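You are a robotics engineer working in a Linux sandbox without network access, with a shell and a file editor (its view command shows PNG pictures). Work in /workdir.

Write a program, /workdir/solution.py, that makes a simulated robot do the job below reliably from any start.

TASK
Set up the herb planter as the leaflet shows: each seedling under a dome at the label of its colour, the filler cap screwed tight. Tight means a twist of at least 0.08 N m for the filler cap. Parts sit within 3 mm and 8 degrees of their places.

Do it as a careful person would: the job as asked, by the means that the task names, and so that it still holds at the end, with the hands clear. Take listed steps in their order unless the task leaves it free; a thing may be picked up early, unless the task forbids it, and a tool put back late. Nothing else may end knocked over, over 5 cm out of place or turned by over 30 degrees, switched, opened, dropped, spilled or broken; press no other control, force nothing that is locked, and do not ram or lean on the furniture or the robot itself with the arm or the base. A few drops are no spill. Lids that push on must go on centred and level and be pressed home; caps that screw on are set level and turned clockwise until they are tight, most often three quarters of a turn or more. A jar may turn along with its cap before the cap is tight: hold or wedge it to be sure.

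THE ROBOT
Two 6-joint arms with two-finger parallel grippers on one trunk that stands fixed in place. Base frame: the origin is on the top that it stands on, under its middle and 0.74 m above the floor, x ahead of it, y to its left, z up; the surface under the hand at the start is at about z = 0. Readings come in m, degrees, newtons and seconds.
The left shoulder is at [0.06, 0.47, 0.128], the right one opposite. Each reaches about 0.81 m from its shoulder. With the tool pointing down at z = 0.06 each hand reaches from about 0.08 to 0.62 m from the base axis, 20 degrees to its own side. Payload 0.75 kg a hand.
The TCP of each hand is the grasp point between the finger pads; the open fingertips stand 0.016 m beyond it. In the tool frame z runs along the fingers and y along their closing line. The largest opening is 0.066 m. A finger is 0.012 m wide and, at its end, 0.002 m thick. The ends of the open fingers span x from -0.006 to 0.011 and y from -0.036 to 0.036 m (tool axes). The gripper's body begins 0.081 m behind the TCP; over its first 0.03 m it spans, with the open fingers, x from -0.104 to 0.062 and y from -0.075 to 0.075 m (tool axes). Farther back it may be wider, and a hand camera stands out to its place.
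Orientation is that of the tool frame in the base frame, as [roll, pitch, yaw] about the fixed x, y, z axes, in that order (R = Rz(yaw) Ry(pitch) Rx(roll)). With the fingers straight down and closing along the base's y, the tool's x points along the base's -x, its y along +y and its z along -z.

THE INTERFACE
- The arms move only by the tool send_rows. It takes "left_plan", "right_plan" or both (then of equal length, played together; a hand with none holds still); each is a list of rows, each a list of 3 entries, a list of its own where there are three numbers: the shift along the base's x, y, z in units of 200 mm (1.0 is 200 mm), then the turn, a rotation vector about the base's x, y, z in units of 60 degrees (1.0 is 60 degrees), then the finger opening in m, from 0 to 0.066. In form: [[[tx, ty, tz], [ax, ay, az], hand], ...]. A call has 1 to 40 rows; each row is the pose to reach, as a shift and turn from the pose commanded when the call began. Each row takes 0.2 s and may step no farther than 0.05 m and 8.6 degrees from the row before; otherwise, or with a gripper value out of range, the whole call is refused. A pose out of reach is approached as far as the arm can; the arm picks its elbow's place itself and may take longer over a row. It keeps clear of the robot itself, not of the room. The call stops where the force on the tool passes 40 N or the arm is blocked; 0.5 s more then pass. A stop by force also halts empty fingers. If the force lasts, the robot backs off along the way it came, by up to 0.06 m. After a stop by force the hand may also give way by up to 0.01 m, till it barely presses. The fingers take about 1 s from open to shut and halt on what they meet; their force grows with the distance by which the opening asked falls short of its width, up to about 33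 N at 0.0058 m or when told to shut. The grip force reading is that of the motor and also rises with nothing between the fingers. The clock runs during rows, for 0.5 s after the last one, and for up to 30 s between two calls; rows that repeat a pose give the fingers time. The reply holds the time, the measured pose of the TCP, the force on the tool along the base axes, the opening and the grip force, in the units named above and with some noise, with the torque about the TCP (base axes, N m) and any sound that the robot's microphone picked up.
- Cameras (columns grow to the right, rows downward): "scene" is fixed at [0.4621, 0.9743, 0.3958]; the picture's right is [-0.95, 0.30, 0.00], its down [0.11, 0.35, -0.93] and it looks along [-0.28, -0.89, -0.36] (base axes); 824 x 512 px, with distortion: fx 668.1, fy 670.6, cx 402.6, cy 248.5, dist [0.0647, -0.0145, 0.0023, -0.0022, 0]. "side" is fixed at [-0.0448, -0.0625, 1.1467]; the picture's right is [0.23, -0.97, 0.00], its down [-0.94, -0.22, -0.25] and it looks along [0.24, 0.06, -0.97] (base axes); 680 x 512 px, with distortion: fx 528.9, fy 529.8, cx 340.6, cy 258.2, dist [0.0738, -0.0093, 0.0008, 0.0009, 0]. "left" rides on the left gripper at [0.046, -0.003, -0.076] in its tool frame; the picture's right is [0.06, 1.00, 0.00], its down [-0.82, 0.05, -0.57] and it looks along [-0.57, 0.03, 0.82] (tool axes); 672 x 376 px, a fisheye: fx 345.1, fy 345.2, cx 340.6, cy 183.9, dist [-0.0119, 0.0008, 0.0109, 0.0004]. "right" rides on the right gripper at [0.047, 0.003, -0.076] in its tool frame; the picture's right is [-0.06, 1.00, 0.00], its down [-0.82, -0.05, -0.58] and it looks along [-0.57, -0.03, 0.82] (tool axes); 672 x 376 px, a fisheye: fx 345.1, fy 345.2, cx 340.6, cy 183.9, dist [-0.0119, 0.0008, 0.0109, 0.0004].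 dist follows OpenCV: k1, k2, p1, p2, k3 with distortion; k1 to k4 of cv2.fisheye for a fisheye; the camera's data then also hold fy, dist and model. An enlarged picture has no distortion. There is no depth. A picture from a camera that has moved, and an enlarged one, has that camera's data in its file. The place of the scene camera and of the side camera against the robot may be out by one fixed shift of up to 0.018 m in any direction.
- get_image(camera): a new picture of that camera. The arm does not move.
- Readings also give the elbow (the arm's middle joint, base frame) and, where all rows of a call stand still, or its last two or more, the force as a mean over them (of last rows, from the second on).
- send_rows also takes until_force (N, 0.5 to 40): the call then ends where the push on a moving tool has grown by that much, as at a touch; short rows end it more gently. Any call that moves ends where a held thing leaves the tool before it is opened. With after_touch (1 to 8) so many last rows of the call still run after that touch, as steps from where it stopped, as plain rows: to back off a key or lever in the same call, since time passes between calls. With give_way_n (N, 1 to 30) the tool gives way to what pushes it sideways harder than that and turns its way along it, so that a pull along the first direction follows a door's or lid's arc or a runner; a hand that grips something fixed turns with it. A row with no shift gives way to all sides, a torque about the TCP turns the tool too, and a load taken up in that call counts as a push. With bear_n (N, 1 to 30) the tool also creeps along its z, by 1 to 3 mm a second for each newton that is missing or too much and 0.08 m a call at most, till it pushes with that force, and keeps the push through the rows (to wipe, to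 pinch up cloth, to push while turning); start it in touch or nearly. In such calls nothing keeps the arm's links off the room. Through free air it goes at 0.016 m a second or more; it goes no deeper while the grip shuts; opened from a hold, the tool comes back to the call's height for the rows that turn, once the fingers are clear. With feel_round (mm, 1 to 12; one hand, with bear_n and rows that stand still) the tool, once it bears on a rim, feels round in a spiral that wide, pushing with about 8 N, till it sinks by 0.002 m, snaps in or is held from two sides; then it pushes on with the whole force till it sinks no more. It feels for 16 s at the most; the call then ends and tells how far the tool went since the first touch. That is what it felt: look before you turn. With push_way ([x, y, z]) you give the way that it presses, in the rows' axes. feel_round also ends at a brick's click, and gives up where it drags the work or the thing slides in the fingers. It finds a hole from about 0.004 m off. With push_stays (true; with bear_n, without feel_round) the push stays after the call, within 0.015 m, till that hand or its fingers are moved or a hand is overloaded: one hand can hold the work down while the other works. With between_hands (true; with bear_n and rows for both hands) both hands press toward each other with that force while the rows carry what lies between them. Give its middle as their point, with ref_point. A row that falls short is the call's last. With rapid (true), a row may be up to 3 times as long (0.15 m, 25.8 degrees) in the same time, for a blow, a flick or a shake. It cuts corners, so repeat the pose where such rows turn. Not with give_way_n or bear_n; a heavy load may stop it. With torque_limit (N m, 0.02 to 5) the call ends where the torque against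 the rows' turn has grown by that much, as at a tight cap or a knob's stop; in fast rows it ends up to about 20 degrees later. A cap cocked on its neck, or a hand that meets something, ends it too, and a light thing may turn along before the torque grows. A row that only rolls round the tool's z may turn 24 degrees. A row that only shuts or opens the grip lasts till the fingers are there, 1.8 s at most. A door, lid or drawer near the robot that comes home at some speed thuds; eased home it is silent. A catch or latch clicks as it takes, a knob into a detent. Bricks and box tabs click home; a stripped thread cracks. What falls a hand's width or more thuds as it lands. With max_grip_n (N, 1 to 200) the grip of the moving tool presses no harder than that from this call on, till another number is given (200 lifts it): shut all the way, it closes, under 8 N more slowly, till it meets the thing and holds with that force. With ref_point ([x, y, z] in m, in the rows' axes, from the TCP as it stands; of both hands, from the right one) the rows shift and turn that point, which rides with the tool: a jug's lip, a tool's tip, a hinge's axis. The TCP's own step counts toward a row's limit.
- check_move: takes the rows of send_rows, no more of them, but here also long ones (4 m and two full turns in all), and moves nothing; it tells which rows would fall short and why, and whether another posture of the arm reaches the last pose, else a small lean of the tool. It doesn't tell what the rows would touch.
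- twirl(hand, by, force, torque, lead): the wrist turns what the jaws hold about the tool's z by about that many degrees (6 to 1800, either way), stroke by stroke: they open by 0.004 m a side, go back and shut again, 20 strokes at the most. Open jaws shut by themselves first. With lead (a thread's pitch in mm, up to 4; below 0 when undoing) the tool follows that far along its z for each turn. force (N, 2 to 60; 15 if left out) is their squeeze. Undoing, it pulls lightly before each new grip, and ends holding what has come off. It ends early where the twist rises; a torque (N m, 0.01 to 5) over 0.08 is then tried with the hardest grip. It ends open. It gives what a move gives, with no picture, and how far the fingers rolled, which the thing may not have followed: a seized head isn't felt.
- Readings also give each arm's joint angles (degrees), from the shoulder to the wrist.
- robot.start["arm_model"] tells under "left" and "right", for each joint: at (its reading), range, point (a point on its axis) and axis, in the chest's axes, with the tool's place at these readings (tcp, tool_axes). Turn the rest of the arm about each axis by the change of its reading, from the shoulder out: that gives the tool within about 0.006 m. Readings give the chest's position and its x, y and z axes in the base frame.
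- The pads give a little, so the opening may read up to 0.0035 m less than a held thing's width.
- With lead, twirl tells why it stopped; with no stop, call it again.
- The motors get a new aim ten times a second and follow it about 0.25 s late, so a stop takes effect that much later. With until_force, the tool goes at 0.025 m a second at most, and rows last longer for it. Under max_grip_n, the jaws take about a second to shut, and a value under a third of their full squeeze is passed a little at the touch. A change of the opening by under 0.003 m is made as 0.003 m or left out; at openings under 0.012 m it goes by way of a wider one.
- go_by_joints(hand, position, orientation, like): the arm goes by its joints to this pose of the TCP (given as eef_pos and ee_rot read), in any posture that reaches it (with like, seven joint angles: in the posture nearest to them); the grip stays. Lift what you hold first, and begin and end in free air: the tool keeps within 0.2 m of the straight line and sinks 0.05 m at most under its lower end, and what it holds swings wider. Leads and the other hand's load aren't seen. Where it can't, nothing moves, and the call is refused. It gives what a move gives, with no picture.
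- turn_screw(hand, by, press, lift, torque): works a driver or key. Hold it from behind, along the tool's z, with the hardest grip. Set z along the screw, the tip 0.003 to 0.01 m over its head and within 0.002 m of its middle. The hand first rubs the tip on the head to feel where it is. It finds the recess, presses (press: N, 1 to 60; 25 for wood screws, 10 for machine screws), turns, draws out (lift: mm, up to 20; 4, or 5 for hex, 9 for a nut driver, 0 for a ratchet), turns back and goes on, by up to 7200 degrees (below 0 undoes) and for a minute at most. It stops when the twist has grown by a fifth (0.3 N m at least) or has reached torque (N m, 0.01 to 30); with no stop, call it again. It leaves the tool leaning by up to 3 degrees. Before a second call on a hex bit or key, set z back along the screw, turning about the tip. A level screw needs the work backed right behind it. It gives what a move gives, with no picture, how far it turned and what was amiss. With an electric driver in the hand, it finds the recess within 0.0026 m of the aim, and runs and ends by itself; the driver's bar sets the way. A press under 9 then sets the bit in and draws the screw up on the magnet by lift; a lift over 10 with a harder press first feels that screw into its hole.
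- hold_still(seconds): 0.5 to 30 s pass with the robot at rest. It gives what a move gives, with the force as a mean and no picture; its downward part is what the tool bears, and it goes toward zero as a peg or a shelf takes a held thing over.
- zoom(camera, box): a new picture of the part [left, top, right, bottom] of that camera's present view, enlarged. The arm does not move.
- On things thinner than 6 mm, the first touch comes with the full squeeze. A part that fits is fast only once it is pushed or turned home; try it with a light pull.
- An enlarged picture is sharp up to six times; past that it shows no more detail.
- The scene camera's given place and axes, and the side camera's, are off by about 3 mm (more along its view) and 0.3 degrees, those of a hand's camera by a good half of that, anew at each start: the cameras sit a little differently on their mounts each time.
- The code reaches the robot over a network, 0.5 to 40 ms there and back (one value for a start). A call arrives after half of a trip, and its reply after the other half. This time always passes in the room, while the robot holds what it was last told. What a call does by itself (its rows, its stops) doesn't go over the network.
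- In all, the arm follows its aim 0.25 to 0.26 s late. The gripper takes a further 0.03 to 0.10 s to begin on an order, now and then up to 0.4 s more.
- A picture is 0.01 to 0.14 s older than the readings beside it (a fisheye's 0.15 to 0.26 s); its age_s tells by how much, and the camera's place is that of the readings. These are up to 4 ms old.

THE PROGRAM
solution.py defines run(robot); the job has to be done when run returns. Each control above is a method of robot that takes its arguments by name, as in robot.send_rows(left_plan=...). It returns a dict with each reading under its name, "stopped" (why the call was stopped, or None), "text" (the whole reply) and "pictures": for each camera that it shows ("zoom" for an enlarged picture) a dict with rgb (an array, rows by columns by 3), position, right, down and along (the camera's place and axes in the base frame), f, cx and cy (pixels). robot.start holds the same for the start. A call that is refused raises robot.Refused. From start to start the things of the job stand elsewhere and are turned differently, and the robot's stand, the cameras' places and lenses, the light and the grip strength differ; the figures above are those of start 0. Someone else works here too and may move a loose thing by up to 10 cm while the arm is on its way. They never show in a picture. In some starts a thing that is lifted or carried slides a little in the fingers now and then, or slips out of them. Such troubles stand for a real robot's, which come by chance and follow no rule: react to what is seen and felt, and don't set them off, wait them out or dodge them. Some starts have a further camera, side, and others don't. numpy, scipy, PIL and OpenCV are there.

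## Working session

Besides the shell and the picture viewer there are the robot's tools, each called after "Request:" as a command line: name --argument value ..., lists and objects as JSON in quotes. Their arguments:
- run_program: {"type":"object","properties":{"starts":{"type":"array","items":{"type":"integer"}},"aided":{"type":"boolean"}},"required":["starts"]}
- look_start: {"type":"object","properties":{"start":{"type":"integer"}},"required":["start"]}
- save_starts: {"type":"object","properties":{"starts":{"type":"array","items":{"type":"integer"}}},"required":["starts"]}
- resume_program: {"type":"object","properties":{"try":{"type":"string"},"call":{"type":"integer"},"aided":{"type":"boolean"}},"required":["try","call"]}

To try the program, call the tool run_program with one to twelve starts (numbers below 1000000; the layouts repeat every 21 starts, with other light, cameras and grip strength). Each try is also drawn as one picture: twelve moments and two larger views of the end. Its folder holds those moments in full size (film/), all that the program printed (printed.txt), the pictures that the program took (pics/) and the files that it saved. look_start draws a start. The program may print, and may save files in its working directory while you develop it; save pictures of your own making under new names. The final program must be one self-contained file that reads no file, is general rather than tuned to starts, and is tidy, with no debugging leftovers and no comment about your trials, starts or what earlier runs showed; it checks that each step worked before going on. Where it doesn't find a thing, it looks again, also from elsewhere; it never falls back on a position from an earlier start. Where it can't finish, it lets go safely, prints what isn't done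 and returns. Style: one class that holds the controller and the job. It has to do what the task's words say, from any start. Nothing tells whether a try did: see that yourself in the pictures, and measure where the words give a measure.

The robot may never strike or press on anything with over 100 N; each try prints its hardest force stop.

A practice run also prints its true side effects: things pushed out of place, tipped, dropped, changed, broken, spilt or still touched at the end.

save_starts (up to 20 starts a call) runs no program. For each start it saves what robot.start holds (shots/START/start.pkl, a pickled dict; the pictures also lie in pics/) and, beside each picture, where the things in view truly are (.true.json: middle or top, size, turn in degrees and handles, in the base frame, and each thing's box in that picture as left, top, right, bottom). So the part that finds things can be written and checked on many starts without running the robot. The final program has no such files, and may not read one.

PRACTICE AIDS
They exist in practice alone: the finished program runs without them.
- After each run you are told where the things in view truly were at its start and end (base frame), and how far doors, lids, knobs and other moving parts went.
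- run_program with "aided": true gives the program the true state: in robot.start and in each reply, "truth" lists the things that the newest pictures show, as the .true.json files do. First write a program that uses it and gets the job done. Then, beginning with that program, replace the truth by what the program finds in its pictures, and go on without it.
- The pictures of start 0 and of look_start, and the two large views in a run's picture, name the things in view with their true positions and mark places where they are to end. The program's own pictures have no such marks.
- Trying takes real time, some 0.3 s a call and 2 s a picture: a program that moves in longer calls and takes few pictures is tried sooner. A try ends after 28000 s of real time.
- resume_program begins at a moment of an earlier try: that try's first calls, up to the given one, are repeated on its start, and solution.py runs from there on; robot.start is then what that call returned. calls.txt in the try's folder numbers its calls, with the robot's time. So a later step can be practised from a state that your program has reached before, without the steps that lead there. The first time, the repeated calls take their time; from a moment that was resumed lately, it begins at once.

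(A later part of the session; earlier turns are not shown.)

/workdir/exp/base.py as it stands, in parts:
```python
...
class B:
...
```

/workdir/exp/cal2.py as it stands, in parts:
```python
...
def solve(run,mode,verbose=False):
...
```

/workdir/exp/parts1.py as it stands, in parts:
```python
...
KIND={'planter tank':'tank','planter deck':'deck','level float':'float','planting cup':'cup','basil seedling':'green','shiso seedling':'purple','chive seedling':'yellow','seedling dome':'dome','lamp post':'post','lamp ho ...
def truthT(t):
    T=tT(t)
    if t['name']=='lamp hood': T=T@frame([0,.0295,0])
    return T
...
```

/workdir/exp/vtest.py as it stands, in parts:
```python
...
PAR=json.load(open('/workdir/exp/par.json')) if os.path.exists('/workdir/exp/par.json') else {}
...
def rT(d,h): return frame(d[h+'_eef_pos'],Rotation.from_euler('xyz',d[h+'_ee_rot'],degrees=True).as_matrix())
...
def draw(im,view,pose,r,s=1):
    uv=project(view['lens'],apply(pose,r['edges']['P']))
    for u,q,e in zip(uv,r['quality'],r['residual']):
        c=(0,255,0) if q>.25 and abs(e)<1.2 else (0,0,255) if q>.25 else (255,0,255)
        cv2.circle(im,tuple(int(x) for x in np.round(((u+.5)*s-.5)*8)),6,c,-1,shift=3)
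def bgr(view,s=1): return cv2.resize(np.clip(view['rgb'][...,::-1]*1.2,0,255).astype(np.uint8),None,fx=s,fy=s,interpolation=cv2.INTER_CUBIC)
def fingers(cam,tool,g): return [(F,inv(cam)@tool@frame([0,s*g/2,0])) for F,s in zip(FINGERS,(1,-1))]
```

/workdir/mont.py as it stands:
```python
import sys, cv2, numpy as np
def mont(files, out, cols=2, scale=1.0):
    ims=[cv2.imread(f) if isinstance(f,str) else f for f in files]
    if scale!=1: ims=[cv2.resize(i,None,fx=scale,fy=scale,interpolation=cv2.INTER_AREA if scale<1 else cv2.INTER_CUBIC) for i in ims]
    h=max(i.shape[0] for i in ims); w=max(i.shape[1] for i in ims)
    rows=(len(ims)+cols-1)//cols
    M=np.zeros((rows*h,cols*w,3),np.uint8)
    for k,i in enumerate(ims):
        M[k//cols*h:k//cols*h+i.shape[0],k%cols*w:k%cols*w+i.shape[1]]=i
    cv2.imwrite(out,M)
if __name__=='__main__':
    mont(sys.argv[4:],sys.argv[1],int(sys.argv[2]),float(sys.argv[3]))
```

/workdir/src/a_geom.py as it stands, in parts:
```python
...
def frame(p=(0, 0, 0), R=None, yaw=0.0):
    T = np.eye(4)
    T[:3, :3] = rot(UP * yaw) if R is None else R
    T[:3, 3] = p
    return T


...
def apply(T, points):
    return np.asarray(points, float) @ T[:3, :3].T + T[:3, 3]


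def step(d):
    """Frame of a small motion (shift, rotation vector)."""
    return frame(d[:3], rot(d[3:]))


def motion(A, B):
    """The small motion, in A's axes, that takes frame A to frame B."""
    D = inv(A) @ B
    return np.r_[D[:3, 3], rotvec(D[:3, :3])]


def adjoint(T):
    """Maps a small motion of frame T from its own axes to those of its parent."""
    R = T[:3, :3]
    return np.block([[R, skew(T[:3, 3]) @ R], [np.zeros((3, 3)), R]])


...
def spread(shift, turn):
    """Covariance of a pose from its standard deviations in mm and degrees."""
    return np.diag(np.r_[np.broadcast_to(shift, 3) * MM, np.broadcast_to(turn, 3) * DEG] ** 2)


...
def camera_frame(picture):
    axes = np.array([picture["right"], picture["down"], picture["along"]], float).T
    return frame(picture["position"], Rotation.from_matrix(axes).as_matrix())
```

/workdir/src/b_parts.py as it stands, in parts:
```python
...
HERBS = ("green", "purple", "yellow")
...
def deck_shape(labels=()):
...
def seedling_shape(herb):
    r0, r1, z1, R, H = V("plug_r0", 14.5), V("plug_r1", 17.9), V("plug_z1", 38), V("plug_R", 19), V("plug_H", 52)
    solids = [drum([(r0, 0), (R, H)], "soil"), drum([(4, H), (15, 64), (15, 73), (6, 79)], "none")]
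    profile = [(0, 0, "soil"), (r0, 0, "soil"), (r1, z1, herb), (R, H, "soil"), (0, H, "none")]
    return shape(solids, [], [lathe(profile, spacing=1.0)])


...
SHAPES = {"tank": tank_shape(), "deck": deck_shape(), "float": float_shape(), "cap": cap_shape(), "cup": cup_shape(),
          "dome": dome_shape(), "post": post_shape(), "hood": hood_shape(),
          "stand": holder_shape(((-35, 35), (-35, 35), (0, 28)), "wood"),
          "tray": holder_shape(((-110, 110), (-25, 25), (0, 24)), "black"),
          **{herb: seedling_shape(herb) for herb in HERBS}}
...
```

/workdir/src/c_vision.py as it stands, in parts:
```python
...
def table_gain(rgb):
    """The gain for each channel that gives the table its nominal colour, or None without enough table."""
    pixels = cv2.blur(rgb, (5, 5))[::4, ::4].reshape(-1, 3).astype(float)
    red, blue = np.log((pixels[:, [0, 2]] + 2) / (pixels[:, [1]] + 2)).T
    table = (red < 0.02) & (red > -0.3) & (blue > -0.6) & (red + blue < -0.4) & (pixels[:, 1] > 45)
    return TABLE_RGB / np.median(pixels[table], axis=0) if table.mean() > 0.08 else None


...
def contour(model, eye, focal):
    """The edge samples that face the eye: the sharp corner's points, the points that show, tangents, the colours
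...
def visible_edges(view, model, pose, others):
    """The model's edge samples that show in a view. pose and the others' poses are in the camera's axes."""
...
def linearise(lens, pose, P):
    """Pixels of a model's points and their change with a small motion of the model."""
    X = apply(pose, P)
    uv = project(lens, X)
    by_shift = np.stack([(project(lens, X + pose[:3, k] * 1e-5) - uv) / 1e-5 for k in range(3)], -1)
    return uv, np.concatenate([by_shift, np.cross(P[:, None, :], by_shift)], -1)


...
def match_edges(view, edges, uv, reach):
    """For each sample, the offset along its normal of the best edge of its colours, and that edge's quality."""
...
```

View /workdir/tmp/a.png

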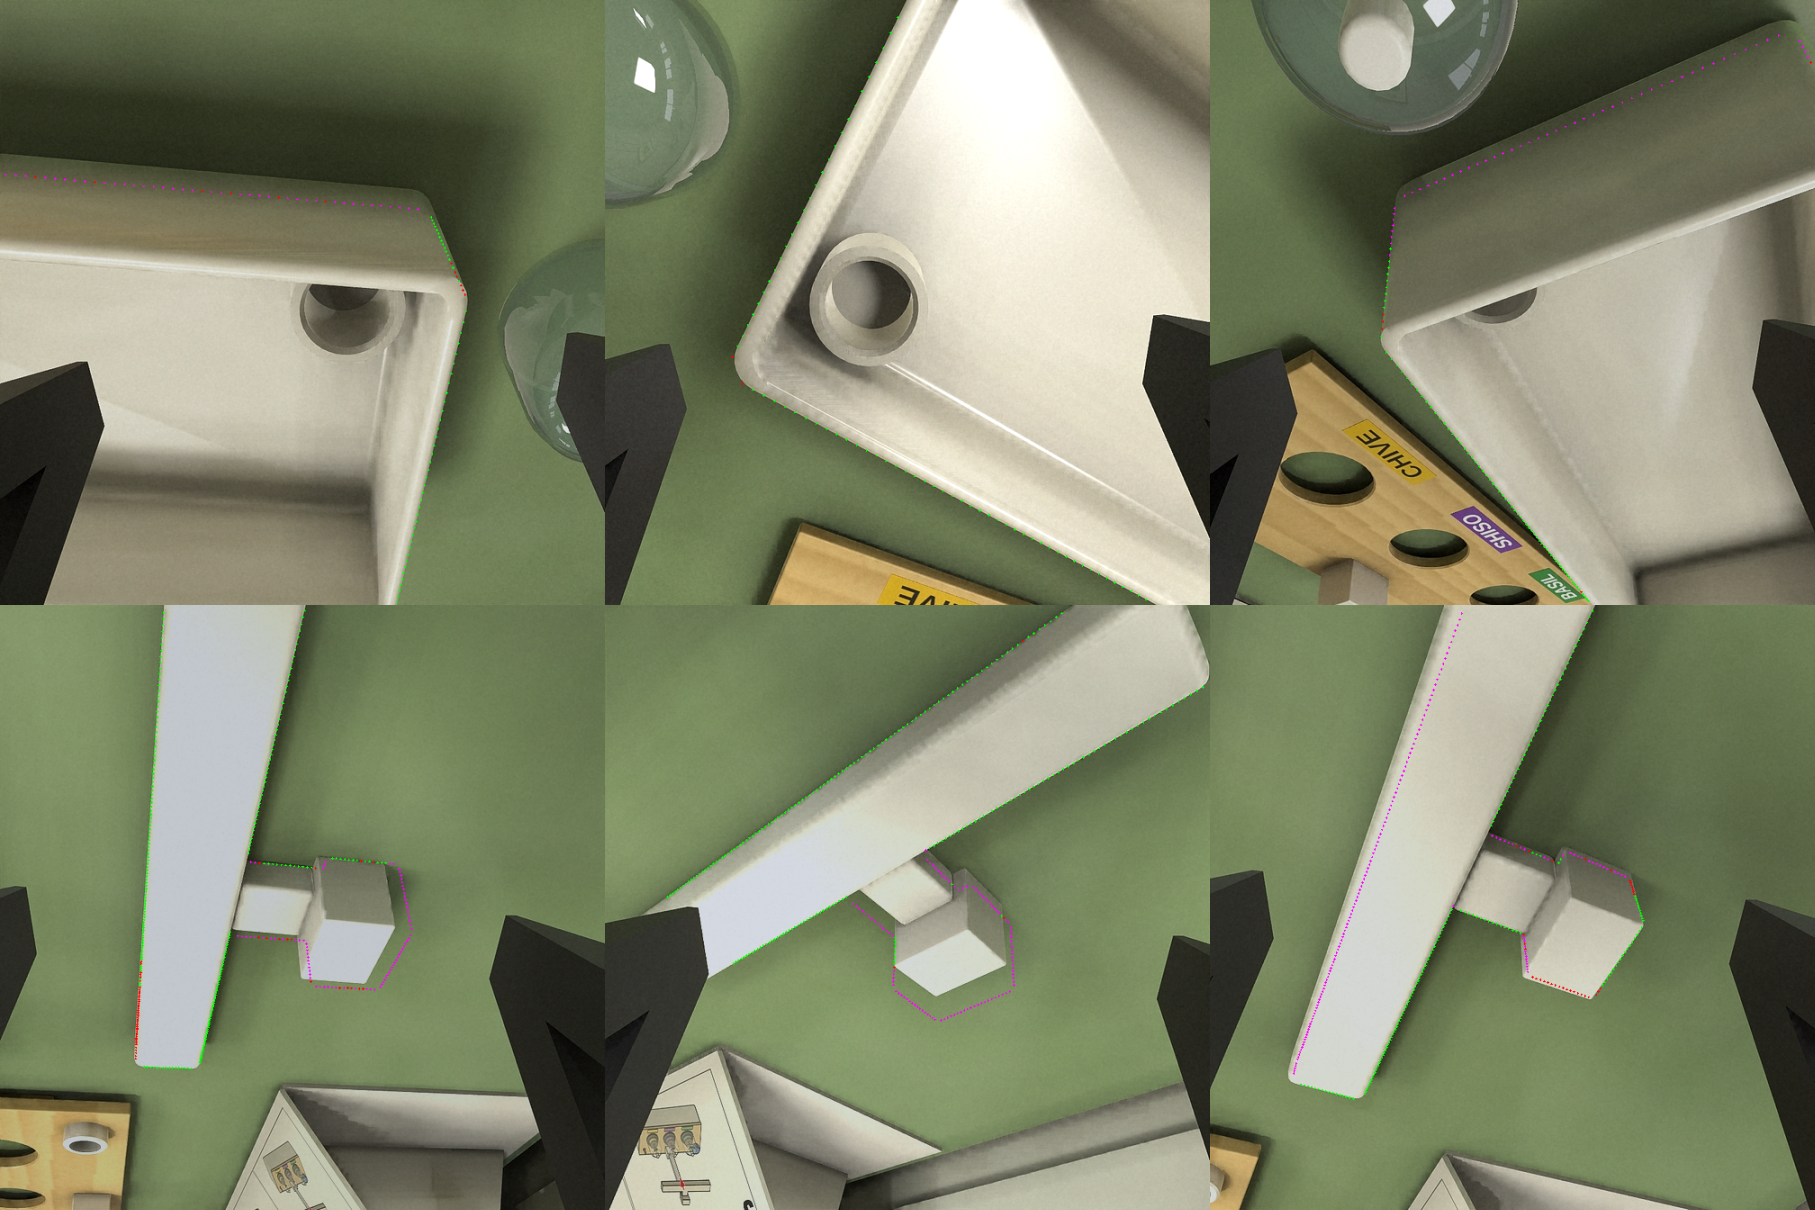

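```bash
cd /workdir && python3 - <<'E'
import pickle,numpy as np
for s in (0,7,13):
    d=pickle.load(open(f'shots/{s}/start.pkl','rb'))
    if s==0: print(d.keys()); print(d['arm_model']['left'])
    m=d['arm_model']['right']; print(m['at'],m['point'][1],m['point'][5],m['tcp'],d['chest position'],d['right_eef_pos'],d['left_eef_pos'], d['right_joint angles'])
L=pickle.load(open('runs/006_start0/log.pkl','rb'))
print([ (i,d['tag']) for i,d in enumerate(L) if d['pictures']][-14:])
print(L[3]['text'])
E
```

```text
dict_keys(['stopped', 'text', 't', 'left_eef_pos', 'left_ee_rot', 'left_contact_force', 'left_ft_torque', 'left_grip_width', 'left_grasp_force', 'left_joint angles', 'left_elbow', 'right_eef_pos', 'right_ee_rot', 'right_contact_force', 'right_ft_torque', 'right_grip_width', 'right_grasp_force', 'right_joint angles', 'right_elbow', 'chest position', 'chest axes', 'pictures', 'arm_model'])
{'at': [7.75, -13.09, 0.0, 87.82, -0.06, 105.87, 7.64], 'range': [[-175.0, 175.0], [-104.0, 70.0], [0.0, 0.0], [2.0, 178.0], [-175.0, 175.0], [-105.0, 126.0], [-175.0, 175.0]], 'point': [[0.06, 0.47, -0.048], [0.06, 0.47, 0.0], [0.06, 0.47, 0.0], [0.0502, 0.4713, 0.3057], [0.2413, 0.4453, 0.3584], [0.3369, 0.4323, 0.3848], [0.3358, 0.4326, 0.28]], 'axis': [[0.0, 0.0, -1.0], [0.1349, 0.9909, 0.0], [0.0, 0.0, 0.0], [0.1349, 0.9909, 0.0], [-0.9559, 0.1301, -0.2634], [0.1346, 0.9909, 0.0009], [0.0102, -0.0023, 0.9999]], 'slides': [False, False, False, False, False, False, False], 'tcp': [0.3349, 0.4328, 0.185], 'tool_axes': [[-1.0, 0.0008, 0.0094], [0.0008, 1.0, 0.0023], [-0.0094, 0.0023, -1.0]]}
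[0.1, -3.86, 0.0, 99.11, -0.1, 85.48, 0.01] [0.06, -0.47, 0.0] [0.3979, -0.4694, 0.2759] [0.3955, -0.4698, 0.0762] [-0.0, -0.0001, 0.1279] [0.3956, -0.4695, 0.2042] [0.3348, 0.4328, 0.313] [0.1, -3.9, 0.0, 99.1, -0.1, 85.5, 0.0]
[41.11, 9.63, 0.0, 77.96, 0.09, 92.92, 40.96] [0.06, -0.47, 0.0] [0.3679, -0.2013, 0.2985] [0.3665, -0.2023, 0.0987] [0.0002, -0.0001, 0.1281] [0.3665, -0.2023, 0.2267] [0.3375, 0.1076, 0.2255] [41.1, 9.6, 0.0, 78.0, 0.1, 92.9, 41.0]
[61.24, 25.98, 0.0, 43.52, -0.06, 111.22, 61.19] [0.06, -0.47, 0.0] [0.2842, -0.0615, 0.3487] [0.2832, -0.0638, 0.149] [-0.0, 0.0001, 0.1281] [0.2833, -0.0637, 0.2769] [0.3049, 0.1802, 0.2758] [61.2, 26.0, 0.0, 43.5, -0.1, 111.2, 61.2]
[(83, 'cal'), (85, 'cal'), (87, 'cal'), (89, 'cal'), (91, 'cal'), (93, 'cal'), (95, 'cal'), (97, 'cal'), (99, 'cal'), (101, 'cal'), (103, 'cal'), (105, 'cal'), (107, 'cal'), (109, 'cal')]
t: 4.2
left_eef_pos: [0.2688, 0.4218, 0.1307]
left_ee_rot: [-179.7, -0.2, 161.3]
left_contact_force: [10.0, -1.1, 4.0]
left_ft_torque: [0.19, 0.28, 0.01]
left_grip_width: 0.0661
left_grasp_force: 0.1
left_joint angles: [12.8, -24.3, 0.0, 132.9, 0.2, 71.7, -6.0]
left_elbow: [-0.007, 0.485, 0.4261]
right_eef_pos: [0.3027, -0.5001, 0.2795]
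right_ee_rot: [179.9, -0.2, 179.8]
right_contact_force: [5.9, 0.7, -0.7]
right_ft_torque: [-0.08, -0.27, -0.05]
right_grip_width: 0.0661
right_grasp_force: 0.1
right_joint angles: [-7.2, -20.7, 0.0, 101.2, 0.1, 99.8, -7.0]
right_elbow: [0.0099, -0.464, 0.43]
left joints allow a turn about the tool's z of: [170.0, -180.0]
chest position: [-0.0, -0.0001, 0.1279]
chest axes: [[1.0, 0.0, 0.0], [0.0, 1.0, 0.0], [0.0, 0.0, 1.0]]
```

```bash
cd /workdir && cat > src/d_arm.py <<'E'
# ------------------------------------------------------------------ the arms

HANDS = ("left", "right")
OTHER = dict(zip(HANDS, HANDS[::-1]))
SHOULDER = {"left": np.array([0.06, 0.47, 0.128]), "right": np.array([0.06, -0.47, 0.128])}
UPPER_ARM, FOREARM, HAND_LENGTH, ELBOW_SET = 0.30594, 0.3, 0.1998, 11.31 * DEG
FLANGE = np.array([[0.0, 0, 1], [0, 1, 0], [-1, 0, 0]])
JOINT_LOW = np.array([-150, -95, 26, -100, 14, -170]) * DEG
JOINT_HIGH = np.array([150, 66, 168, 100, 122, 170]) * DEG


def forward(hand, q):
    """The tool's frame at joint angles q, and its motion (in its own axes) for each joint's turn."""
    R, p = rot(UP * q[0]), SHOULDER[hand]
    axes, points = [UP, R[:, 1], R[:, 1]], [p, p]
    p = p + R @ [np.sin(q[1] + ELBOW_SET), 0, np.cos(q[1] + ELBOW_SET)] * UPPER_ARM
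    points.append(p)
    R = R @ rot([0, q[1] + q[2] - np.pi / 2, 0])
    p = p + R[:, 0] * FOREARM
    for angle, axis in zip(q[3:], (0, 1, 0)):
        axes.append(R[:, axis])
        points.append(p)
        R = R @ rot(np.eye(3)[axis] * angle)
    T = frame(p + R[:, 0] * HAND_LENGTH, R @ FLANGE)
    return T, np.hstack([np.cross(axes, T[:3, 3] - points) @ T[:3, :3], axes @ T[:3, :3]]).T


def inverse(hand, T):
    """Joint angles, elbow up, for one tool frame or an array of them; out of reach the elbow is straight."""
    x, y, z = np.moveaxis(T[..., :3, 3] - HAND_LENGTH * T[..., :3, 2] - SHOULDER[hand], -1, 0)
    waist, r = np.arctan2(y, x), np.hypot(x, y)
    bend = np.arccos(np.clip((r * r + z * z - UPPER_ARM ** 2 - FOREARM ** 2) / (2 * UPPER_ARM * FOREARM), -1, 1))
    upper = np.arctan2(r, z) - np.arctan2(FOREARM * np.sin(bend), UPPER_ARM + FOREARM * np.cos(bend))
    c, s, cw, sw = np.sin(upper + bend), -np.cos(upper + bend), np.cos(waist), np.sin(waist)
    into_forearm = np.stack([np.stack(row, -1) for row in ((c * cw, c * sw, -s), (-sw, cw, 0 * c), (s * cw, s * sw, c))], -2)
    M = into_forearm @ T[..., :3, :3] @ FLANGE.T
    return np.stack([waist, upper - ELBOW_SET, bend + ELBOW_SET, np.arctan2(M[..., 1, 0], -M[..., 2, 0]),
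                     np.arccos(np.clip(M[..., 0, 0], -1, 1)), np.arctan2(M[..., 0, 1], M[..., 0, 2])], -1)


def joint_room(q):
    """How far the joint nearest to the end of its range is from that end."""
    return np.minimum(q - JOINT_LOW, JOINT_HIGH - q).min(-1)


def leverage(hand, q):
    """Each joint's load from the weight of the hand, as a lever in units of 0.3 m."""
    T, J = forward(hand, q)
    return T[2, :3] @ (J[:3] + np.cross(J[3:].T, [0, 0, -0.13]).T) / 0.3


def read_frame(reading, hand):
    return frame(reading[hand + "_eef_pos"],
                 Rotation.from_euler("xyz", reading[hand + "_ee_rot"], degrees=True).as_matrix())


E
cat > exp/bundle.py <<'E'
exec(open('/workdir/exp/parts1.py').read().split("if __name__")[0]); exec(open('/workdir/src/d_arm.py').read())
from scipy.spatial import cKDTree
SRC=open('/workdir/src/b_parts.py').read()
def shapes():
    g=dict(globals()); exec(SRC,g); S=g['SHAPES']; S['deck']=g['deck_shape'](HERBS); return S
def build(kind):
    global STEM_HOLE,NECK,SOCKET
    STEM_HOLE,NECK,SOCKET=(PAR['stem_x'],PAR['stem_y']),(PAR['neck_x'],PAR['neck_y']),(0,PAR['socket_y'])
    return deck_shape(HERBS) if kind=='deck' else seedling_shape(kind) if kind in HERBS else globals()[kind+'_shape']()
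def load(run):
    L=pickle.load(open(run+'/log.pkl','rb')); things=[[KIND[t['name']],truthT(t)] for t in L[0]['truth'] if t['name'] in KIND]
    sd=[T for k,T in things if k in HERBS and T[2,3]>.002]
    stations=[]; gain=np.ones(3); M={h:inv(rT(L[0],h))@camera_frame(L[0]['pictures'][h]) for h in HANDS}
    for i,d in enumerate(L):
        if 'left_eef_pos' in d: last=d
        if not d['pictures'] or i==0 or d['tag']=='finger': continue
        c=list(d['pictures'])[0]; p=d['pictures'][c]
        if c!='zoom':
            h=c; g=table_gain(p['rgb']); gain=gain if g is None else g; T=rT(last,h); q=inverse(h,T)
            stations.append(dict(h=h,q=q,lev=leverage(h,q),views=[],play=np.zeros(6),last=last,tag=d['tag']))
        stations[-1]['views'].append(dict(raw=p['rgb'],gain=gain,lens={k:v for k,v in p.items() if k!='rgb'},blur=1.5 if c=='zoom' else 1.0,E=inv(M[h])@inv(T)@camera_frame(p)))
    return dict(things=things,stations=stations,M=M,x=np.zeros(36),truth=[T.copy() for k,T in things],run=run)
def mk(v): return dict(rgb=(v['raw']*v['gain']).astype(np.float32),lens=v['lens'],maps={},blur=v['blur'])
def camera(R,s):
    y=R['x'][18*(s['h']=='right'):][:18]; T,J=forward(s['h'],s['q']+y[:6]+y[12:]*s['lev']); T=T@step(s['play']); return T,T@R['M'][s['h']]@step(y[6:12]),J
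def others(R,k,cam,T,S): return fingers(cam,T,.066)+[(S[a],inv(cam)@W) for j,(a,W) in enumerate(R['things']) if j!=k and np.linalg.norm(W[:3,3]-R['things'][k][1][:3,3])<.3]
ARM=np.r_[np.array([1.5,1.5,1.5,4,4,4])*DEG,[2*MM]*3,[.25*DEG]*3,np.array([.01,.5,.5,.5,.5,.01])*DEG]
PLAY=np.r_[[.6*MM]*3,[.15*DEG]*3]
def armH(R,s,T,cam,J,W):
    H=np.zeros((6,36)); o=18*(s['h']=='right'); G=-adjoint(inv(W)@T); H[:,o:o+6]=G@J; H[:,o+12:o+18]=G@J*s['lev']; H[:,o+6:o+12]=-adjoint(inv(W)@cam); return H,G
def near(R,cam,v):
    out=[]
    for k,(a,W) in enumerate(R['things']):
        c=apply(inv(cam@v['E'])@W,SHAPES[a]['middle']); d=np.linalg.norm(c)
        if d<.4 and np.arccos(c[2]/d)<(.45 if v['blur']>1 else 1.0)+SHAPES[a]['radius']/d: out.append((a not in('deck','tank'),d,k))
    return [k for _,_,k in sorted(out)]
def init(R,S):
    P=np.diag(np.r_[ARM,ARM,PLAY]**2)
    for s in R['stations']:
        P[36:]=0; P[:,36:]=0; P[36:,36:]=np.diag(PLAY**2)*2; v=s['views'][0]; view=mk(v)
        T,cam,J=camera(R,s)
        for k in near(R,cam,v):
            a,W=R['things'][k]
            if a in('post','hood'): continue
            T,cam,J=camera(R,s); H=np.hstack(armH(R,s,T,cam,J,W)); C=H@P@H.T; c=cam@v['E']
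            r=fit(view,S[a],inv(c)@W,C+spread([.5,.5,.2],[.1,.1,.4]),others(R,k,c,T,S))
            if r is None or r['share']<.6 or r['length']<25: continue
            I=r['info']*.1; Sg=spread([.7,.7,.7],.4); B=np.linalg.inv(np.eye(6)+I@Sg); I,vec=B@I,B@r['vector']*.1
            K=P@H.T@np.linalg.inv(np.eye(6)+I@C); dx=K@vec; P=P-K@I@H@P; R['x']+=dx[:36]; s['play']+=dx[36:]
def sweep(runs,free,reach,S,show=None):
    names=list(free); n=len(names); pert={}
    for j,k in enumerate(names):
        PAR[k]+=1e-3
        for a in free[k]: pert.setdefault(a,[]).append((j,build(a)))
        PAR[k]-=1e-3
    At=np.zeros((n,n)); bt=np.zeros(n); back=[]; stat={}
    for R in runs:
        nt=len(R['things']); N=n+36+3*nt+6*len(R['stations']); A=np.zeros((N,N)); b=np.zeros(N)
        def prior(i,val,sig): A[i,i]+=1/sig**2; b[i]-=val/sig**2
        prior(n+np.arange(36),R['x'],np.r_[ARM,ARM])
        for k,(a,W) in enumerate(R['things']): prior(n+36+3*k+np.arange(3),motion(R['truth'][k],W)[[0,1,5]],np.r_[.35*MM,.35*MM,.35*DEG])
        for si,s in enumerate(R['stations']):
            o=n+36+3*nt+6*si; prior(o+np.arange(6),s['play'],PLAY); T,cam,J=camera(R,s)
            for v in s['views']:
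                view=mk(v); c=cam@v['E']; im=None
                for k in near(R,cam,v):
                    a,W=R['things'][k]; pose=inv(c)@W; e=visible_edges(view,S[a],pose,others(R,k,c,T,S))
                    if e['weight'].sum()<5: continue
                    uv,Jp=linearise(view['lens'],pose,e['P']); off,ql=match_edges(view,e,uv,reach*v['blur']); Jn=np.einsum('ni,nij->nj',e['normal'],Jp)
                    w=e['weight']*ql/(1+(off/(.45*reach*v['blur']))**2)**2/(.5*v['blur'])**2*.15
                    H,G=armH(R,s,T,cam,J,W); cols=[n+np.arange(36),n+36+3*k+np.arange(3),o+np.arange(6)]; Js=[Jn@H,Jn[:,[0,1,5]],Jn@G]
                    if a in pert:
                        eye=inv(pose)[:3,3]; f=view['lens']['f']/v['blur']; P0=contour(S[a],eye,f)[1]; idx=cKDTree(P0).query(e['P'])[1]
                        for j,Sp in pert[a]:
                            P1=contour(Sp,eye,f)[1]
                            if len(P1)==len(P0): cols.append([j]); Js.append((Jn[:,:3]*(P1-P0)[idx]).sum(1,keepdims=True)/1e-3)
                    cols=np.concatenate(cols); Js=np.hstack(Js); A[np.ix_(cols,cols)]+=(Js.T*w)@Js; b[cols]+=(Js.T*w)@off
                    good=(ql>.25)&(abs(off)<1.2*v['blur']); stat.setdefault(a,[]).append(((e['weight']*good).sum(),e['weight'].sum(),(e['weight']*good*off**2).sum()/v['blur']**2))
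                    if show is not None and v['blur']>1 and KIND.get(s['tag']) in show[0]:
                        if im is None: im=bgr(view); show[1].append(im)
                        draw(im,view,pose,dict(edges=e,quality=ql,residual=off/v['blur']))
        X=np.linalg.solve(A[n:,n:],np.c_[b[n:],A[n:,:n]]); At+=A[:n,:n]-A[:n,n:]@X[:,1:]; bt+=b[:n]-A[:n,n:]@X[:,0]; back.append(X)
    At+=np.eye(n)/1.5**2; dp=np.linalg.solve(At,bt); sd=np.sqrt(np.diag(np.linalg.inv(At)))
    for R,X in zip(runs,back):
        dx=X[:,0]-X[:,1:]@dp; R['x']+=dx[:36]; nt=len(R['things'])
        for k,t in enumerate(R['things']): d=dx[36+3*k:]; t[1]=t[1]@step(np.r_[d[0],d[1],0,0,0,d[2]])
        for si,s in enumerate(R['stations']): s['play']+=dx[36+3*nt+6*si:][:6]
    for k,d in zip(names,dp): PAR[k]+=d
    print('reach',reach,' '.join('%s %.2f/%.2f'%(a,np.sum(v,0)[0]/np.sum(v,0)[1],np.sqrt(np.sum(v,0)[2]/np.sum(v,0)[0])) for a,v in stat.items()))
    return dict(zip(names,sd))
def params(kinds,skip=()):
    free={}
    for a in kinds:
        used=[]; global V; V0=V
        def V(k,d): used.append(k); return V0(k,d)
        build(a); V=V0
        if a=='deck': used+=['stem_x','stem_y','neck_x','neck_y','socket_y']
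        for k in used:
            if k not in skip and a not in free.setdefault(k,[]): free[k].append(a)
    return free
if __name__=='__main__':
    S=shapes(); runs=[]
    for run in sys.argv[1:]:
        t0=time.time(); R=load(run); init(R,S); runs.append(R); print(run,time.time()-t0); print(R['x'][:6]/DEG,R['x'][6:9]/MM,R['x'][18:24]/DEG,R['x'][24:27]/MM)
    pickle.dump(runs,open('/workdir/tmp/runs.pkl','wb'))
E
python3 - <<'E'
import sys; sys.path.insert(0,'/workdir/exp')
exec(open('/workdir/exp/vtest.py').read()); exec(open('/workdir/src/d_arm.py').read())
d=pickle.load(open('/workdir/shots/7/start.pkl','rb'))
for h in HANDS:
    T=read_frame(d,h); q=inverse(h,T); print(q/DEG,d[h+'_joint angles'],motion(T,forward(h,q)[0])*1e3)
    T0,J=forward(h,q); print(abs(np.array([motion(T0,forward(h,q+e*1e-6)[0])*1e6 for e in np.eye(6)]).T-J).max(),leverage(h,q))
E
python3 exp/bundle.py runs/007_start0 runs/007_start16 runs/006_start12 runs/006_start8
```

```text
[-52.58  20.50  62.35   0.05  97.86 -52.47] [52.5, 20.6, 0.0, 62.2, 0.0, 97.9, 52.4] [ 0.00  0.00  0.00 -0.00  0.00  0.00]
1.8086697695096632e-07 [ 0.00 -1.53 -0.99  0.00  0.00 -0.00]
[ 41.12   9.55  78.04   0.04  92.91  41.02] [41.1, 9.6, 0.0, 78.0, 0.1, 92.9, 41.0] [ 0.00  0.00 -0.00 -0.00 -0.00 -0.00]
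1.5358839289270065e-07 [-0.00 -1.36 -1.00  0.00  0.00  0.00]
runs/007_start0 12.875973224639893
[-0.14  0.85 -0.67  0.49  0.45 -1.04] [ 1.32 -0.92 -0.02] [ 0.62 -2.51  1.29  1.16 -3.32  0.62] [ 2.13 -1.95 -1.23]
runs/007_start16 11.175284147262573
[-0.08 -2.54  0.54 -1.25 -2.32  0.70] [ 1.09  0.54  0.03] [ 0.44 -0.77  0.54 -0.07 -1.41  0.23] [ 0.23  3.13  1.18]
runs/006_start12 10.518471002578735
[ 0.66 -0.36  0.39 -1.21  0.23  3.39] [ 1.14  0.25 -0.75] [ 0.55 -1.12  0.96 -0.19 -1.87 -3.23] [ 2.03  0.32 -0.03]
runs/006_start8 14.802023887634277
[ 0.41  1.14 -0.66  0.17  0.98  0.28] [ 1.12  0.48 -0.96] [ 1.27  2.57 -1.39 -5.49  1.17 -0.67] [ 2.64  0.87 -3.18]
```

```bash
cd /workdir && cat > exp/bundle2.py <<'E'
exec(open('/workdir/exp/bundle.py').read().split("if __name__")[0])
runs=pickle.load(open('/workdir/tmp/runs.pkl','rb'))
kinds=sys.argv[1].split(','); free=params(kinds,skip=('deck_x','deck_y','mouth_z','label_z','socket_z','post_c','block_z','cap_z','cup_H','knob_H'))
P0=dict(PAR); ims=[]
reaches=[float(x) for x in sys.argv[2].split(',')]
for it,reach in enumerate(reaches):
    S=shapes(); sd=sweep(runs,free,reach,S,(sys.argv[3].split(','),ims) if it==len(reaches)-1 else None)
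print('; '.join('%s %.1f>%.2f(%.2f)'%(k,P0[k],PAR[k],sd[k]) for k in free))
for R in runs:
    pl=np.array([s['play'] for s in R['stations']]); print(R['run'],'play',pl[:,:3].std(0)/MM,pl[:,3:].std(0)/DEG)
    for o in (0,18): print('   ',R['x'][o:o+6]/DEG,R['x'][o+6:o+9]/MM,R['x'][o+9:o+12]/DEG,R['x'][o+13:o+17]/DEG)
pickle.dump(runs,open('/workdir/tmp/runs.pkl','wb')); json.dump(PAR,open('/workdir/exp/par.json','w'))
mont(ims[:int(sys.argv[4])],'tmp/a.png',3,float(sys.argv[5]))
E
time python3 exp/bundle2.py deck,tank,cup,cap,hood,dome,green,purple,yellow 5,5,4,3,2.5 hood 6 .9
```

```text
Traceback (most recent call last):
  File "/workdir/exp/bundle2.py", line 1, in <module>
    exec(open('/workdir/exp/bundle.py').read().split("if __name__")[0])
    ~~~~^^^^^^^^^^^^^^^^^^^^^^^^^^^^^^^^^^^^^^^^^^^^^^^^^^^^^^^^^^^^^^^
  File "<string>", line 1
    exec(open('/workdir/exp/parts1.py').read().split("
                                                     ^
SyntaxError: unterminated string literal (detected at line 1)

real	0m0.133s
user	0m0.109s
sys	0m0.020s
```

View /workdir/tmp/a.png

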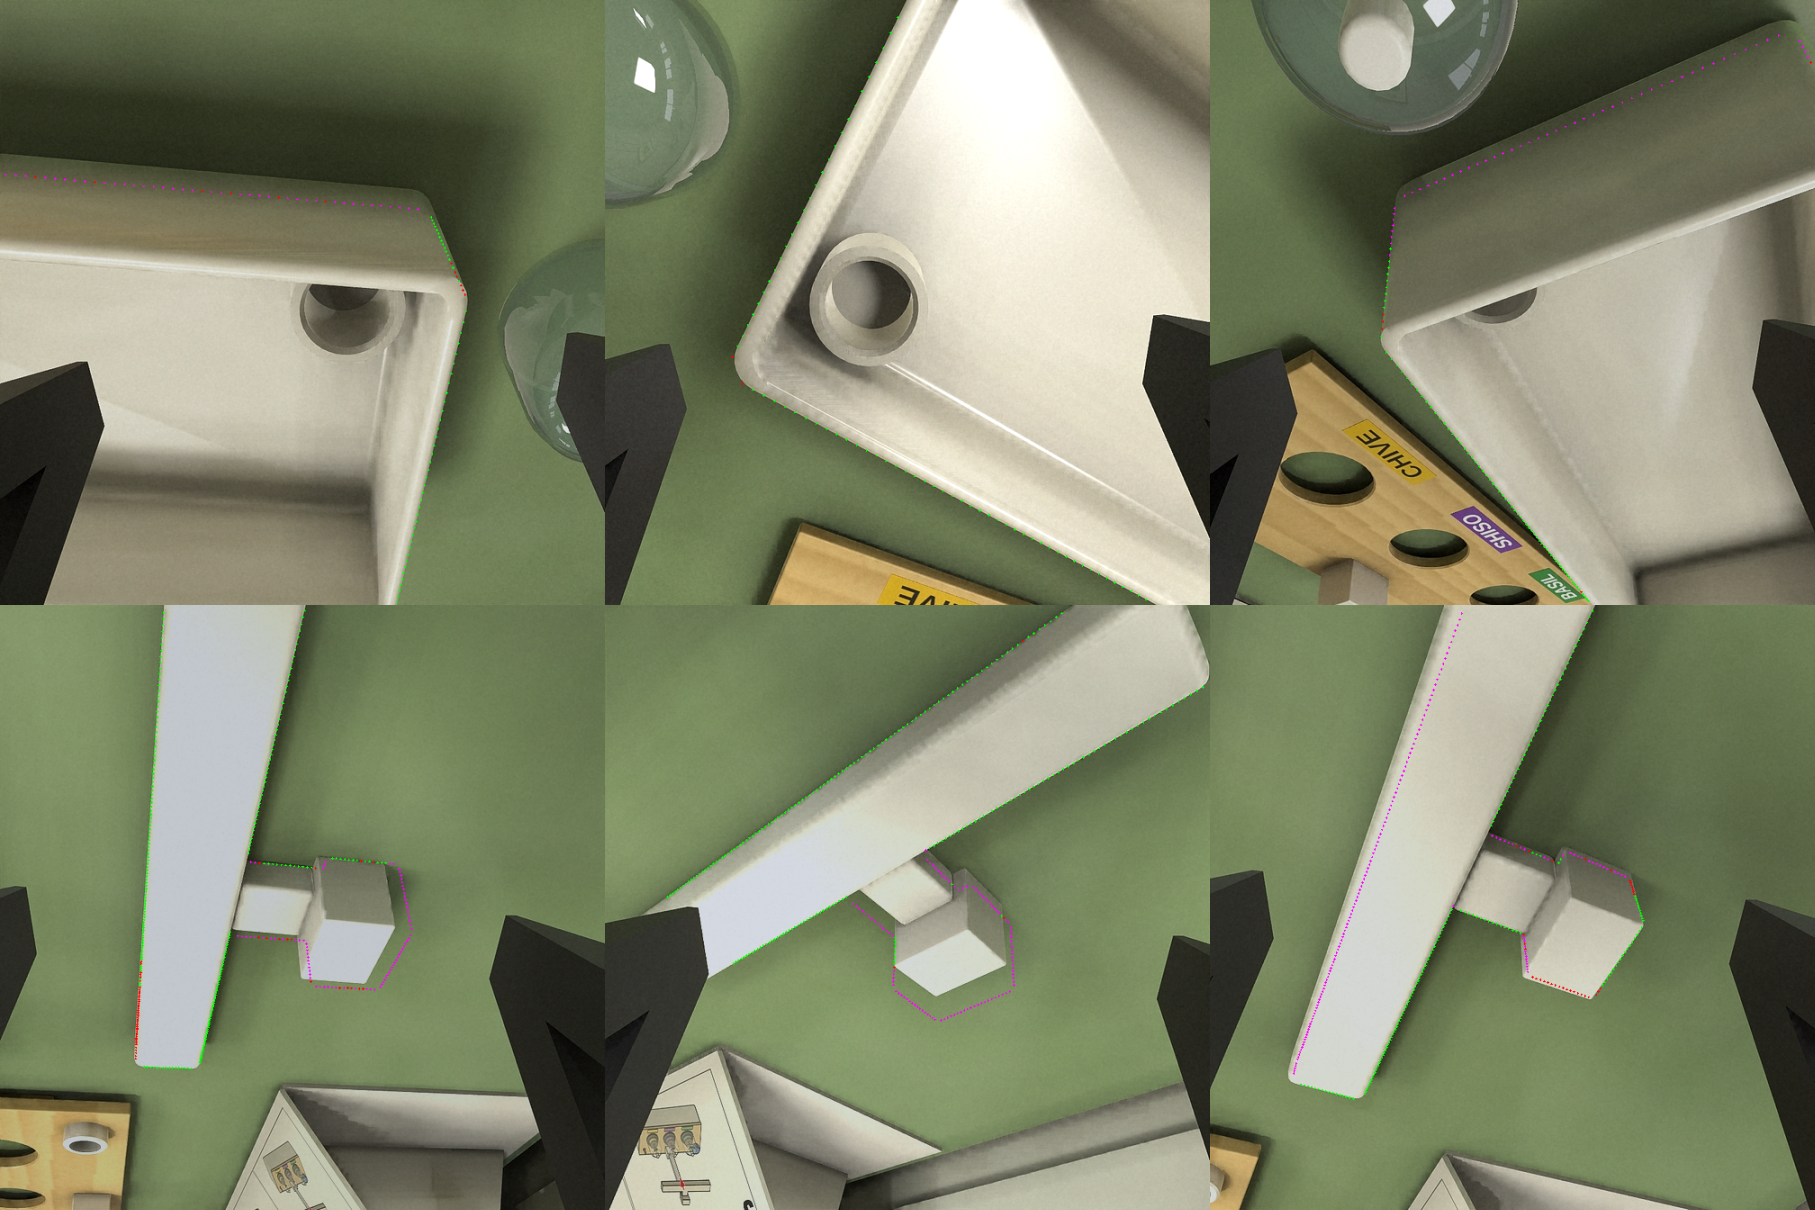

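```bash
cd /workdir && sed -i '1s/.*/exec(open("\/workdir\/exp\/bundle.py").read().rsplit("if __name__",1)[0])/' exp/bundle2.py && export OMP_NUM_THREADS=1 && time python3 exp/bundle2.py deck,tank,cup,cap,hood,dome,green,purple,yellow 5,5,4,3,2.5 hood 6 .6
```

```text
reach 5.0 deck 0.65/0.56 tank 0.58/0.51 dome 0.43/0.62 green 0.37/0.68 cap 0.67/0.63 hood 0.30/0.67 yellow 0.40/0.65 cup 0.56/0.59 float 0.68/0.65 purple 0.39/0.63 post 0.45/0.69 stand 0.71/0.62 tray 0.57/0.66
reach 5.0 deck 0.81/0.39 tank 0.65/0.37 dome 0.62/0.54 green 0.57/0.54 cap 0.85/0.51 hood 0.62/0.55 yellow 0.64/0.57 cup 0.70/0.45 float 0.89/0.52 purple 0.66/0.57 post 0.64/0.55 stand 0.84/0.38 tray 0.78/0.46
reach 4.0 deck 0.83/0.36 tank 0.68/0.35 dome 0.68/0.52 green 0.64/0.49 cap 0.90/0.49 hood 0.74/0.49 yellow 0.72/0.48 cup 0.73/0.44 float 0.94/0.48 purple 0.77/0.49 post 0.70/0.50 stand 0.89/0.37 tray 0.90/0.42
reach 3.0 deck 0.84/0.35 tank 0.68/0.33 dome 0.72/0.51 green 0.65/0.47 cap 0.91/0.49 hood 0.83/0.46 yellow 0.72/0.46 cup 0.75/0.45 float 0.94/0.47 purple 0.80/0.46 post 0.74/0.49 stand 0.89/0.35 tray 0.91/0.41
reach 2.5 deck 0.84/0.35 tank 0.67/0.32 dome 0.73/0.50 green 0.65/0.47 cap 0.92/0.49 hood 0.90/0.42 yellow 0.73/0.46 cup 0.77/0.46 float 0.94/0.47 purple 0.80/0.45 post 0.76/0.49 stand 0.92/0.40 tray 0.91/0.41
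socket_hx 17.0>16.98(0.04); socket_hy 13.0>12.98(0.04); deck_z0 6.0>6.47(0.04); neck_r 13.0>12.37(0.06); neck_in 9.0>8.74(0.04); neck_z 24.0>24.25(0.10); deck_round 1.2>0.84(0.06); socket_round 1.0>0.94(0.12); mouth_x 10.5>10.21(0.04); mouth_y 6.5>6.19(0.03); label_x 26.0>25.99(0.03); label_y0 -61.0>-60.98(0.03); label_y1 -46.0>-45.91(0.03); hole_r 23.3>23.39(0.02); hole_round 1.3>1.04(0.08); hole_x 85.0>84.97(0.02); hole_y -12.0>-11.94(0.02); stem_r 5.5>5.43(0.06); neck_round 1.3>1.24(0.25); stem_x 124.5>123.99(0.08); stem_y 39.0>39.07(0.08); neck_x -127.0>-126.02(0.05); neck_y 42.0>40.97(0.05); socket_y 45.0>44.08(0.03); tank_x 150.0>149.37(0.07); tank_y 65.0>64.71(0.05); tank_round 4.0>1.67(0.15); cup_r0 17.3>17.39(0.06); cup_r1 21.7>22.96(0.24); cup_z1 35.0>35.85(0.14); cup_z2 38.0>39.00(0.30); cup_R 29.0>28.86(0.05); cup_c 25.3>28.05(0.07); cup_i 21.0>21.01(0.03); cup_round 2.0>8.22(0.18); cap_r 16.8>16.55(0.04); cap_round 1.2>1.61(0.21); block_x 17.0>17.04(0.07); block_y 13.0>13.09(0.07); arm_x 12.0>12.11(0.09); bar_y0 -72.0>-71.76(0.08); bar_y1 -42.0>-39.83(0.08); bar_x 115.0>114.89(0.11); block_round 1.0>1.40(0.21); arm_z0 0.0>0.74(0.60); arm_z1 14.0>13.84(0.57); arm_round 1.5>1.84(0.94); bar_z0 0.0>0.66(0.25); bar_z1 14.0>17.86(0.23); bar_round 3.0>3.72(0.39); dome_R 29.0>28.45(0.04); knob_r 7.0>6.90(0.03); knob_z0 57.0>56.34(0.14); dome_z1 40.0>41.27(0.41); dome_r2 26.5>26.50(0.04); dome_r3 20.0>20.12(0.27); knob_round 1.5>1.73(0.20); plug_r0 14.5>13.28(0.07); plug_r1 17.9>19.11(0.03); plug_z1 38.0>39.82(0.09); plug_R 19.0>19.11(0.02); plug_H 52.0>53.14(0.07)
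runs/007_start0 play [ 0.83  0.89  0.47] [ 0.15  0.13  0.11]
    [-0.17  0.37 -0.59  0.48  0.44 -1.12] [ 0.89 -1.17  0.34] [-0.12  0.02 -0.01] [ 0.13 -0.05 -0.10 -0.14]
    [ 0.68 -2.66  0.92  1.07 -3.39  0.52] [ 1.53 -2.24 -0.79] [ 0.01  0.07  0.03] [-0.94 -0.58 -0.76  0.08]
runs/007_start16 play [ 1.38  1.13  0.68] [ 0.15  0.18  0.09]
    [-0.38 -2.13  1.27 -0.97 -2.87  0.40] [ 1.33  0.74 -0.99] [-0.03  0.25  0.16] [-0.91  0.10 -0.96  0.34]
    [ 0.46 -0.94  0.74 -0.14 -1.44  0.25] [-0.09  2.54  2.18] [-0.03  0.02  0.01] [-0.36  0.22 -0.93  0.25]
runs/006_start12 play [ 0.26  0.41  0.39] [ 0.08  0.08  0.06]
    [ 0.73 -0.15  0.21 -1.25  0.38  3.53] [ 1.70  0.41 -1.12] [ 0.04 -0.20 -0.15] [ 0.13  0.08  0.05  0.11]
    [ 0.54 -0.93  0.81 -0.15 -1.63 -3.10] [ 2.03  0.41  0.44] [-0.09 -0.09 -0.11] [-0.32  0.21 -0.47 -0.15]
runs/006_start8 play [ 0.41  0.54  0.41] [ 0.08  0.08  0.07]
    [ 0.32  0.87 -0.92  0.20  0.96  0.19] [ 1.23  1.05 -0.78] [-0.17 -0.04 -0.04] [ 0.28 -0.62  0.56 -0.12]
    [ 1.31  2.87 -1.83 -5.45  1.36 -0.58] [ 2.84  1.56 -3.45] [-0.02  0.11  0.03] [ 0.79 -0.49  0.32 -0.31]
real	2m30.756s
user	2m26.414s
sys	0m2.226s
```

```bash
cd /workdir && export OMP_NUM_THREADS=1 && time python3 exp/bundle2.py deck,tank,cup,cap,hood,dome,green,purple,yellow,float 2.5,2.5 cup,purple,dome 9 .9 | cut -c1-1800
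```

```text
reach 2.5 deck 0.84/0.35 tank 0.66/0.32 dome 0.73/0.48 green 0.65/0.46 cap 0.92/0.49 hood 0.90/0.40 yellow 0.72/0.46 cup 0.78/0.46 float 0.94/0.47 purple 0.80/0.44 post 0.75/0.48 stand 0.92/0.41 tray 0.91/0.42
reach 2.5 deck 0.84/0.35 tank 0.65/0.32 dome 0.73/0.47 green 0.65/0.46 cap 0.93/0.49 hood 0.90/0.40 yellow 0.72/0.46 cup 0.79/0.46 float 0.95/0.43 purple 0.80/0.44 post 0.75/0.48 stand 0.92/0.42 tray 0.91/0.42
socket_hx 17.0>16.98(0.04); socket_hy 13.0>12.99(0.04); deck_z0 6.5>6.48(0.04); neck_r 12.4>12.39(0.06); neck_in 8.7>8.74(0.04); neck_z 24.2>24.25(0.10); deck_round 0.8>0.85(0.06); socket_round 0.9>0.95(0.12); mouth_x 10.2>10.21(0.04); mouth_y 6.2>6.19(0.03); label_x 26.0>25.99(0.03); label_y0 -61.0>-60.98(0.03); label_y1 -45.9>-45.91(0.03); hole_r 23.4>23.39(0.02); hole_round 1.0>1.04(0.08); hole_x 85.0>84.97(0.02); hole_y -11.9>-11.94(0.02); stem_r 5.4>5.43(0.06); neck_round 1.2>1.27(0.25); stem_x 124.0>123.99(0.08); stem_y 39.1>39.07(0.08); neck_x -126.0>-126.02(0.05); neck_y 41.0>40.97(0.05); socket_y 44.1>44.08(0.03); tank_x 149.4>149.44(0.07); tank_y 64.7>64.74(0.05); tank_round 1.7>1.67(0.15); cup_r0 17.4>17.39(0.06); cup_r1 23.0>22.99(0.24); cup_z1 35.9>35.84(0.13); cup_z2 39.0>39.02(0.36); cup_R 28.9>28.87(0.05); cup_c 28.0>28.37(0.06); cup_i 21.0>21.02(0.03); cup_round 8.2>8.94(0.16); cap_r 16.6>16.52(0.04); cap_round 1.6>1.49(0.21); block_x 17.0>17.03(0.07); block_y 13.1>13.08(0.07); arm_x 12.1>12.10(0.09); bar_y0 -71.8>-71.75(0.08); bar_y1 -39.8>-39.76(0.08); bar_x 114.9>114.93(0.11); block_round 1.4>1.38(0.21); arm_z0 0.7>0.89(0.60); arm_z1 13.8>13.74(0.57); arm_round 1.8>1.64(0.95); bar_z0 0.7>0.66(0.25); bar_z1 17.9>17.75(0.23); bar_round 3.7>3.68(0.39); dome_R 28.4>28.49(0.04); knob_r 6.9>6.92(0.03); knob_z0 56.3>56.41(0.14); dome_z1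 41.3>41.00(0.41); dome_r2 26.5>26.51(0.04); dome_r3 20.1>20.14(0.27); knob_round 1.7>1.75(0.20); plug_r0 13.3>13.28(0.07); plug_r1 19.1>19.11(0.03); plug_z1 39.8>39.81(0.09); plug_R 19.1>19.11(0.02); plug_H 53.1>53.11(0.07); cork_r 12.0>11.84(0.04); cork_z 18.0>18.07(0.21); rod_r 4.0>3.87(0.03); rod_z 84.0>84.53(0.44); cork_round 1.0>0.75(0.36); tip_r 2.0>2.09(0.14)
runs/007_start0 play [ 0.82  0.89  0.46] [ 0.15  0.13  0.11]
    [-0.17  0.39 -0.61  0.47  0.44 -1.12] [ 0.88 -1.16  0.34] [-0.12  0.02 -0.00] [ 0.13 -0.06 -0.11 -0.14]
    [ 0.68 -2.67  0.92  1.08 -3.40  0.51] [ 1.50 -2.29 -0.71] [ 0.01  0.07  0.03] [-0.94 -0.58 -0.76  0.08]
runs/007_start16 play [ 1.38  1.13  0.69] [ 0.14  0.18  0.09]
    [-0.40 -2.08  1.31 -0.97 -2.89  0.36] [ 1.38  0.77 -1.06] [-0.03  0.25  0.16] [-0.88  0.14 -0.87  0.32]
    [ 0.46 -0.94  0.71 -0.13 -1.44  0.25] [-0.12  2.55  2.25] [-0.03  0.02  0.02] [-0.36  0.19 -0.93  0.25]
runs/006_start12 play [ 0.25  0.40  0.38] [ 0.08  0.08  0.06]
    [ 0.73 -0.16  0.21 -1.26  0.38  3.54] [ 1.76  0.41 -1.07] [ 0.05 -0.21 -0.16] [ 0.13  0.08  0.05  0.11]
    [ 0.53 -0.93  0.80 -0.14 -1.62 -3.11] [ 2.01  0.46  0.41] [-0.08 -0.09 -0.11] [-0.31  0.20 -0.45 -0.14]
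runs/006_start8 play [ 0.35  0.54  0.39] [ 0.07  0.07  0.07]
    [ 0.32  0.87 -0.94  0.19  0.97  0.20] [ 1.23  1.09 -0.81] [-0.17 -0.04 -0.04] [ 0.27 -0.62  0.56 -0.11]
    [ 1.30  2.85 -1.84 -5.41  1.39 -0.60] [ 2.83  1.49 -3.20] [-0.04  0.11  0.03] [ 0.79 -0.48  0.34 -0.29]
real	0m54.902s
user	0m53.276s
sys	0m1.310s
```

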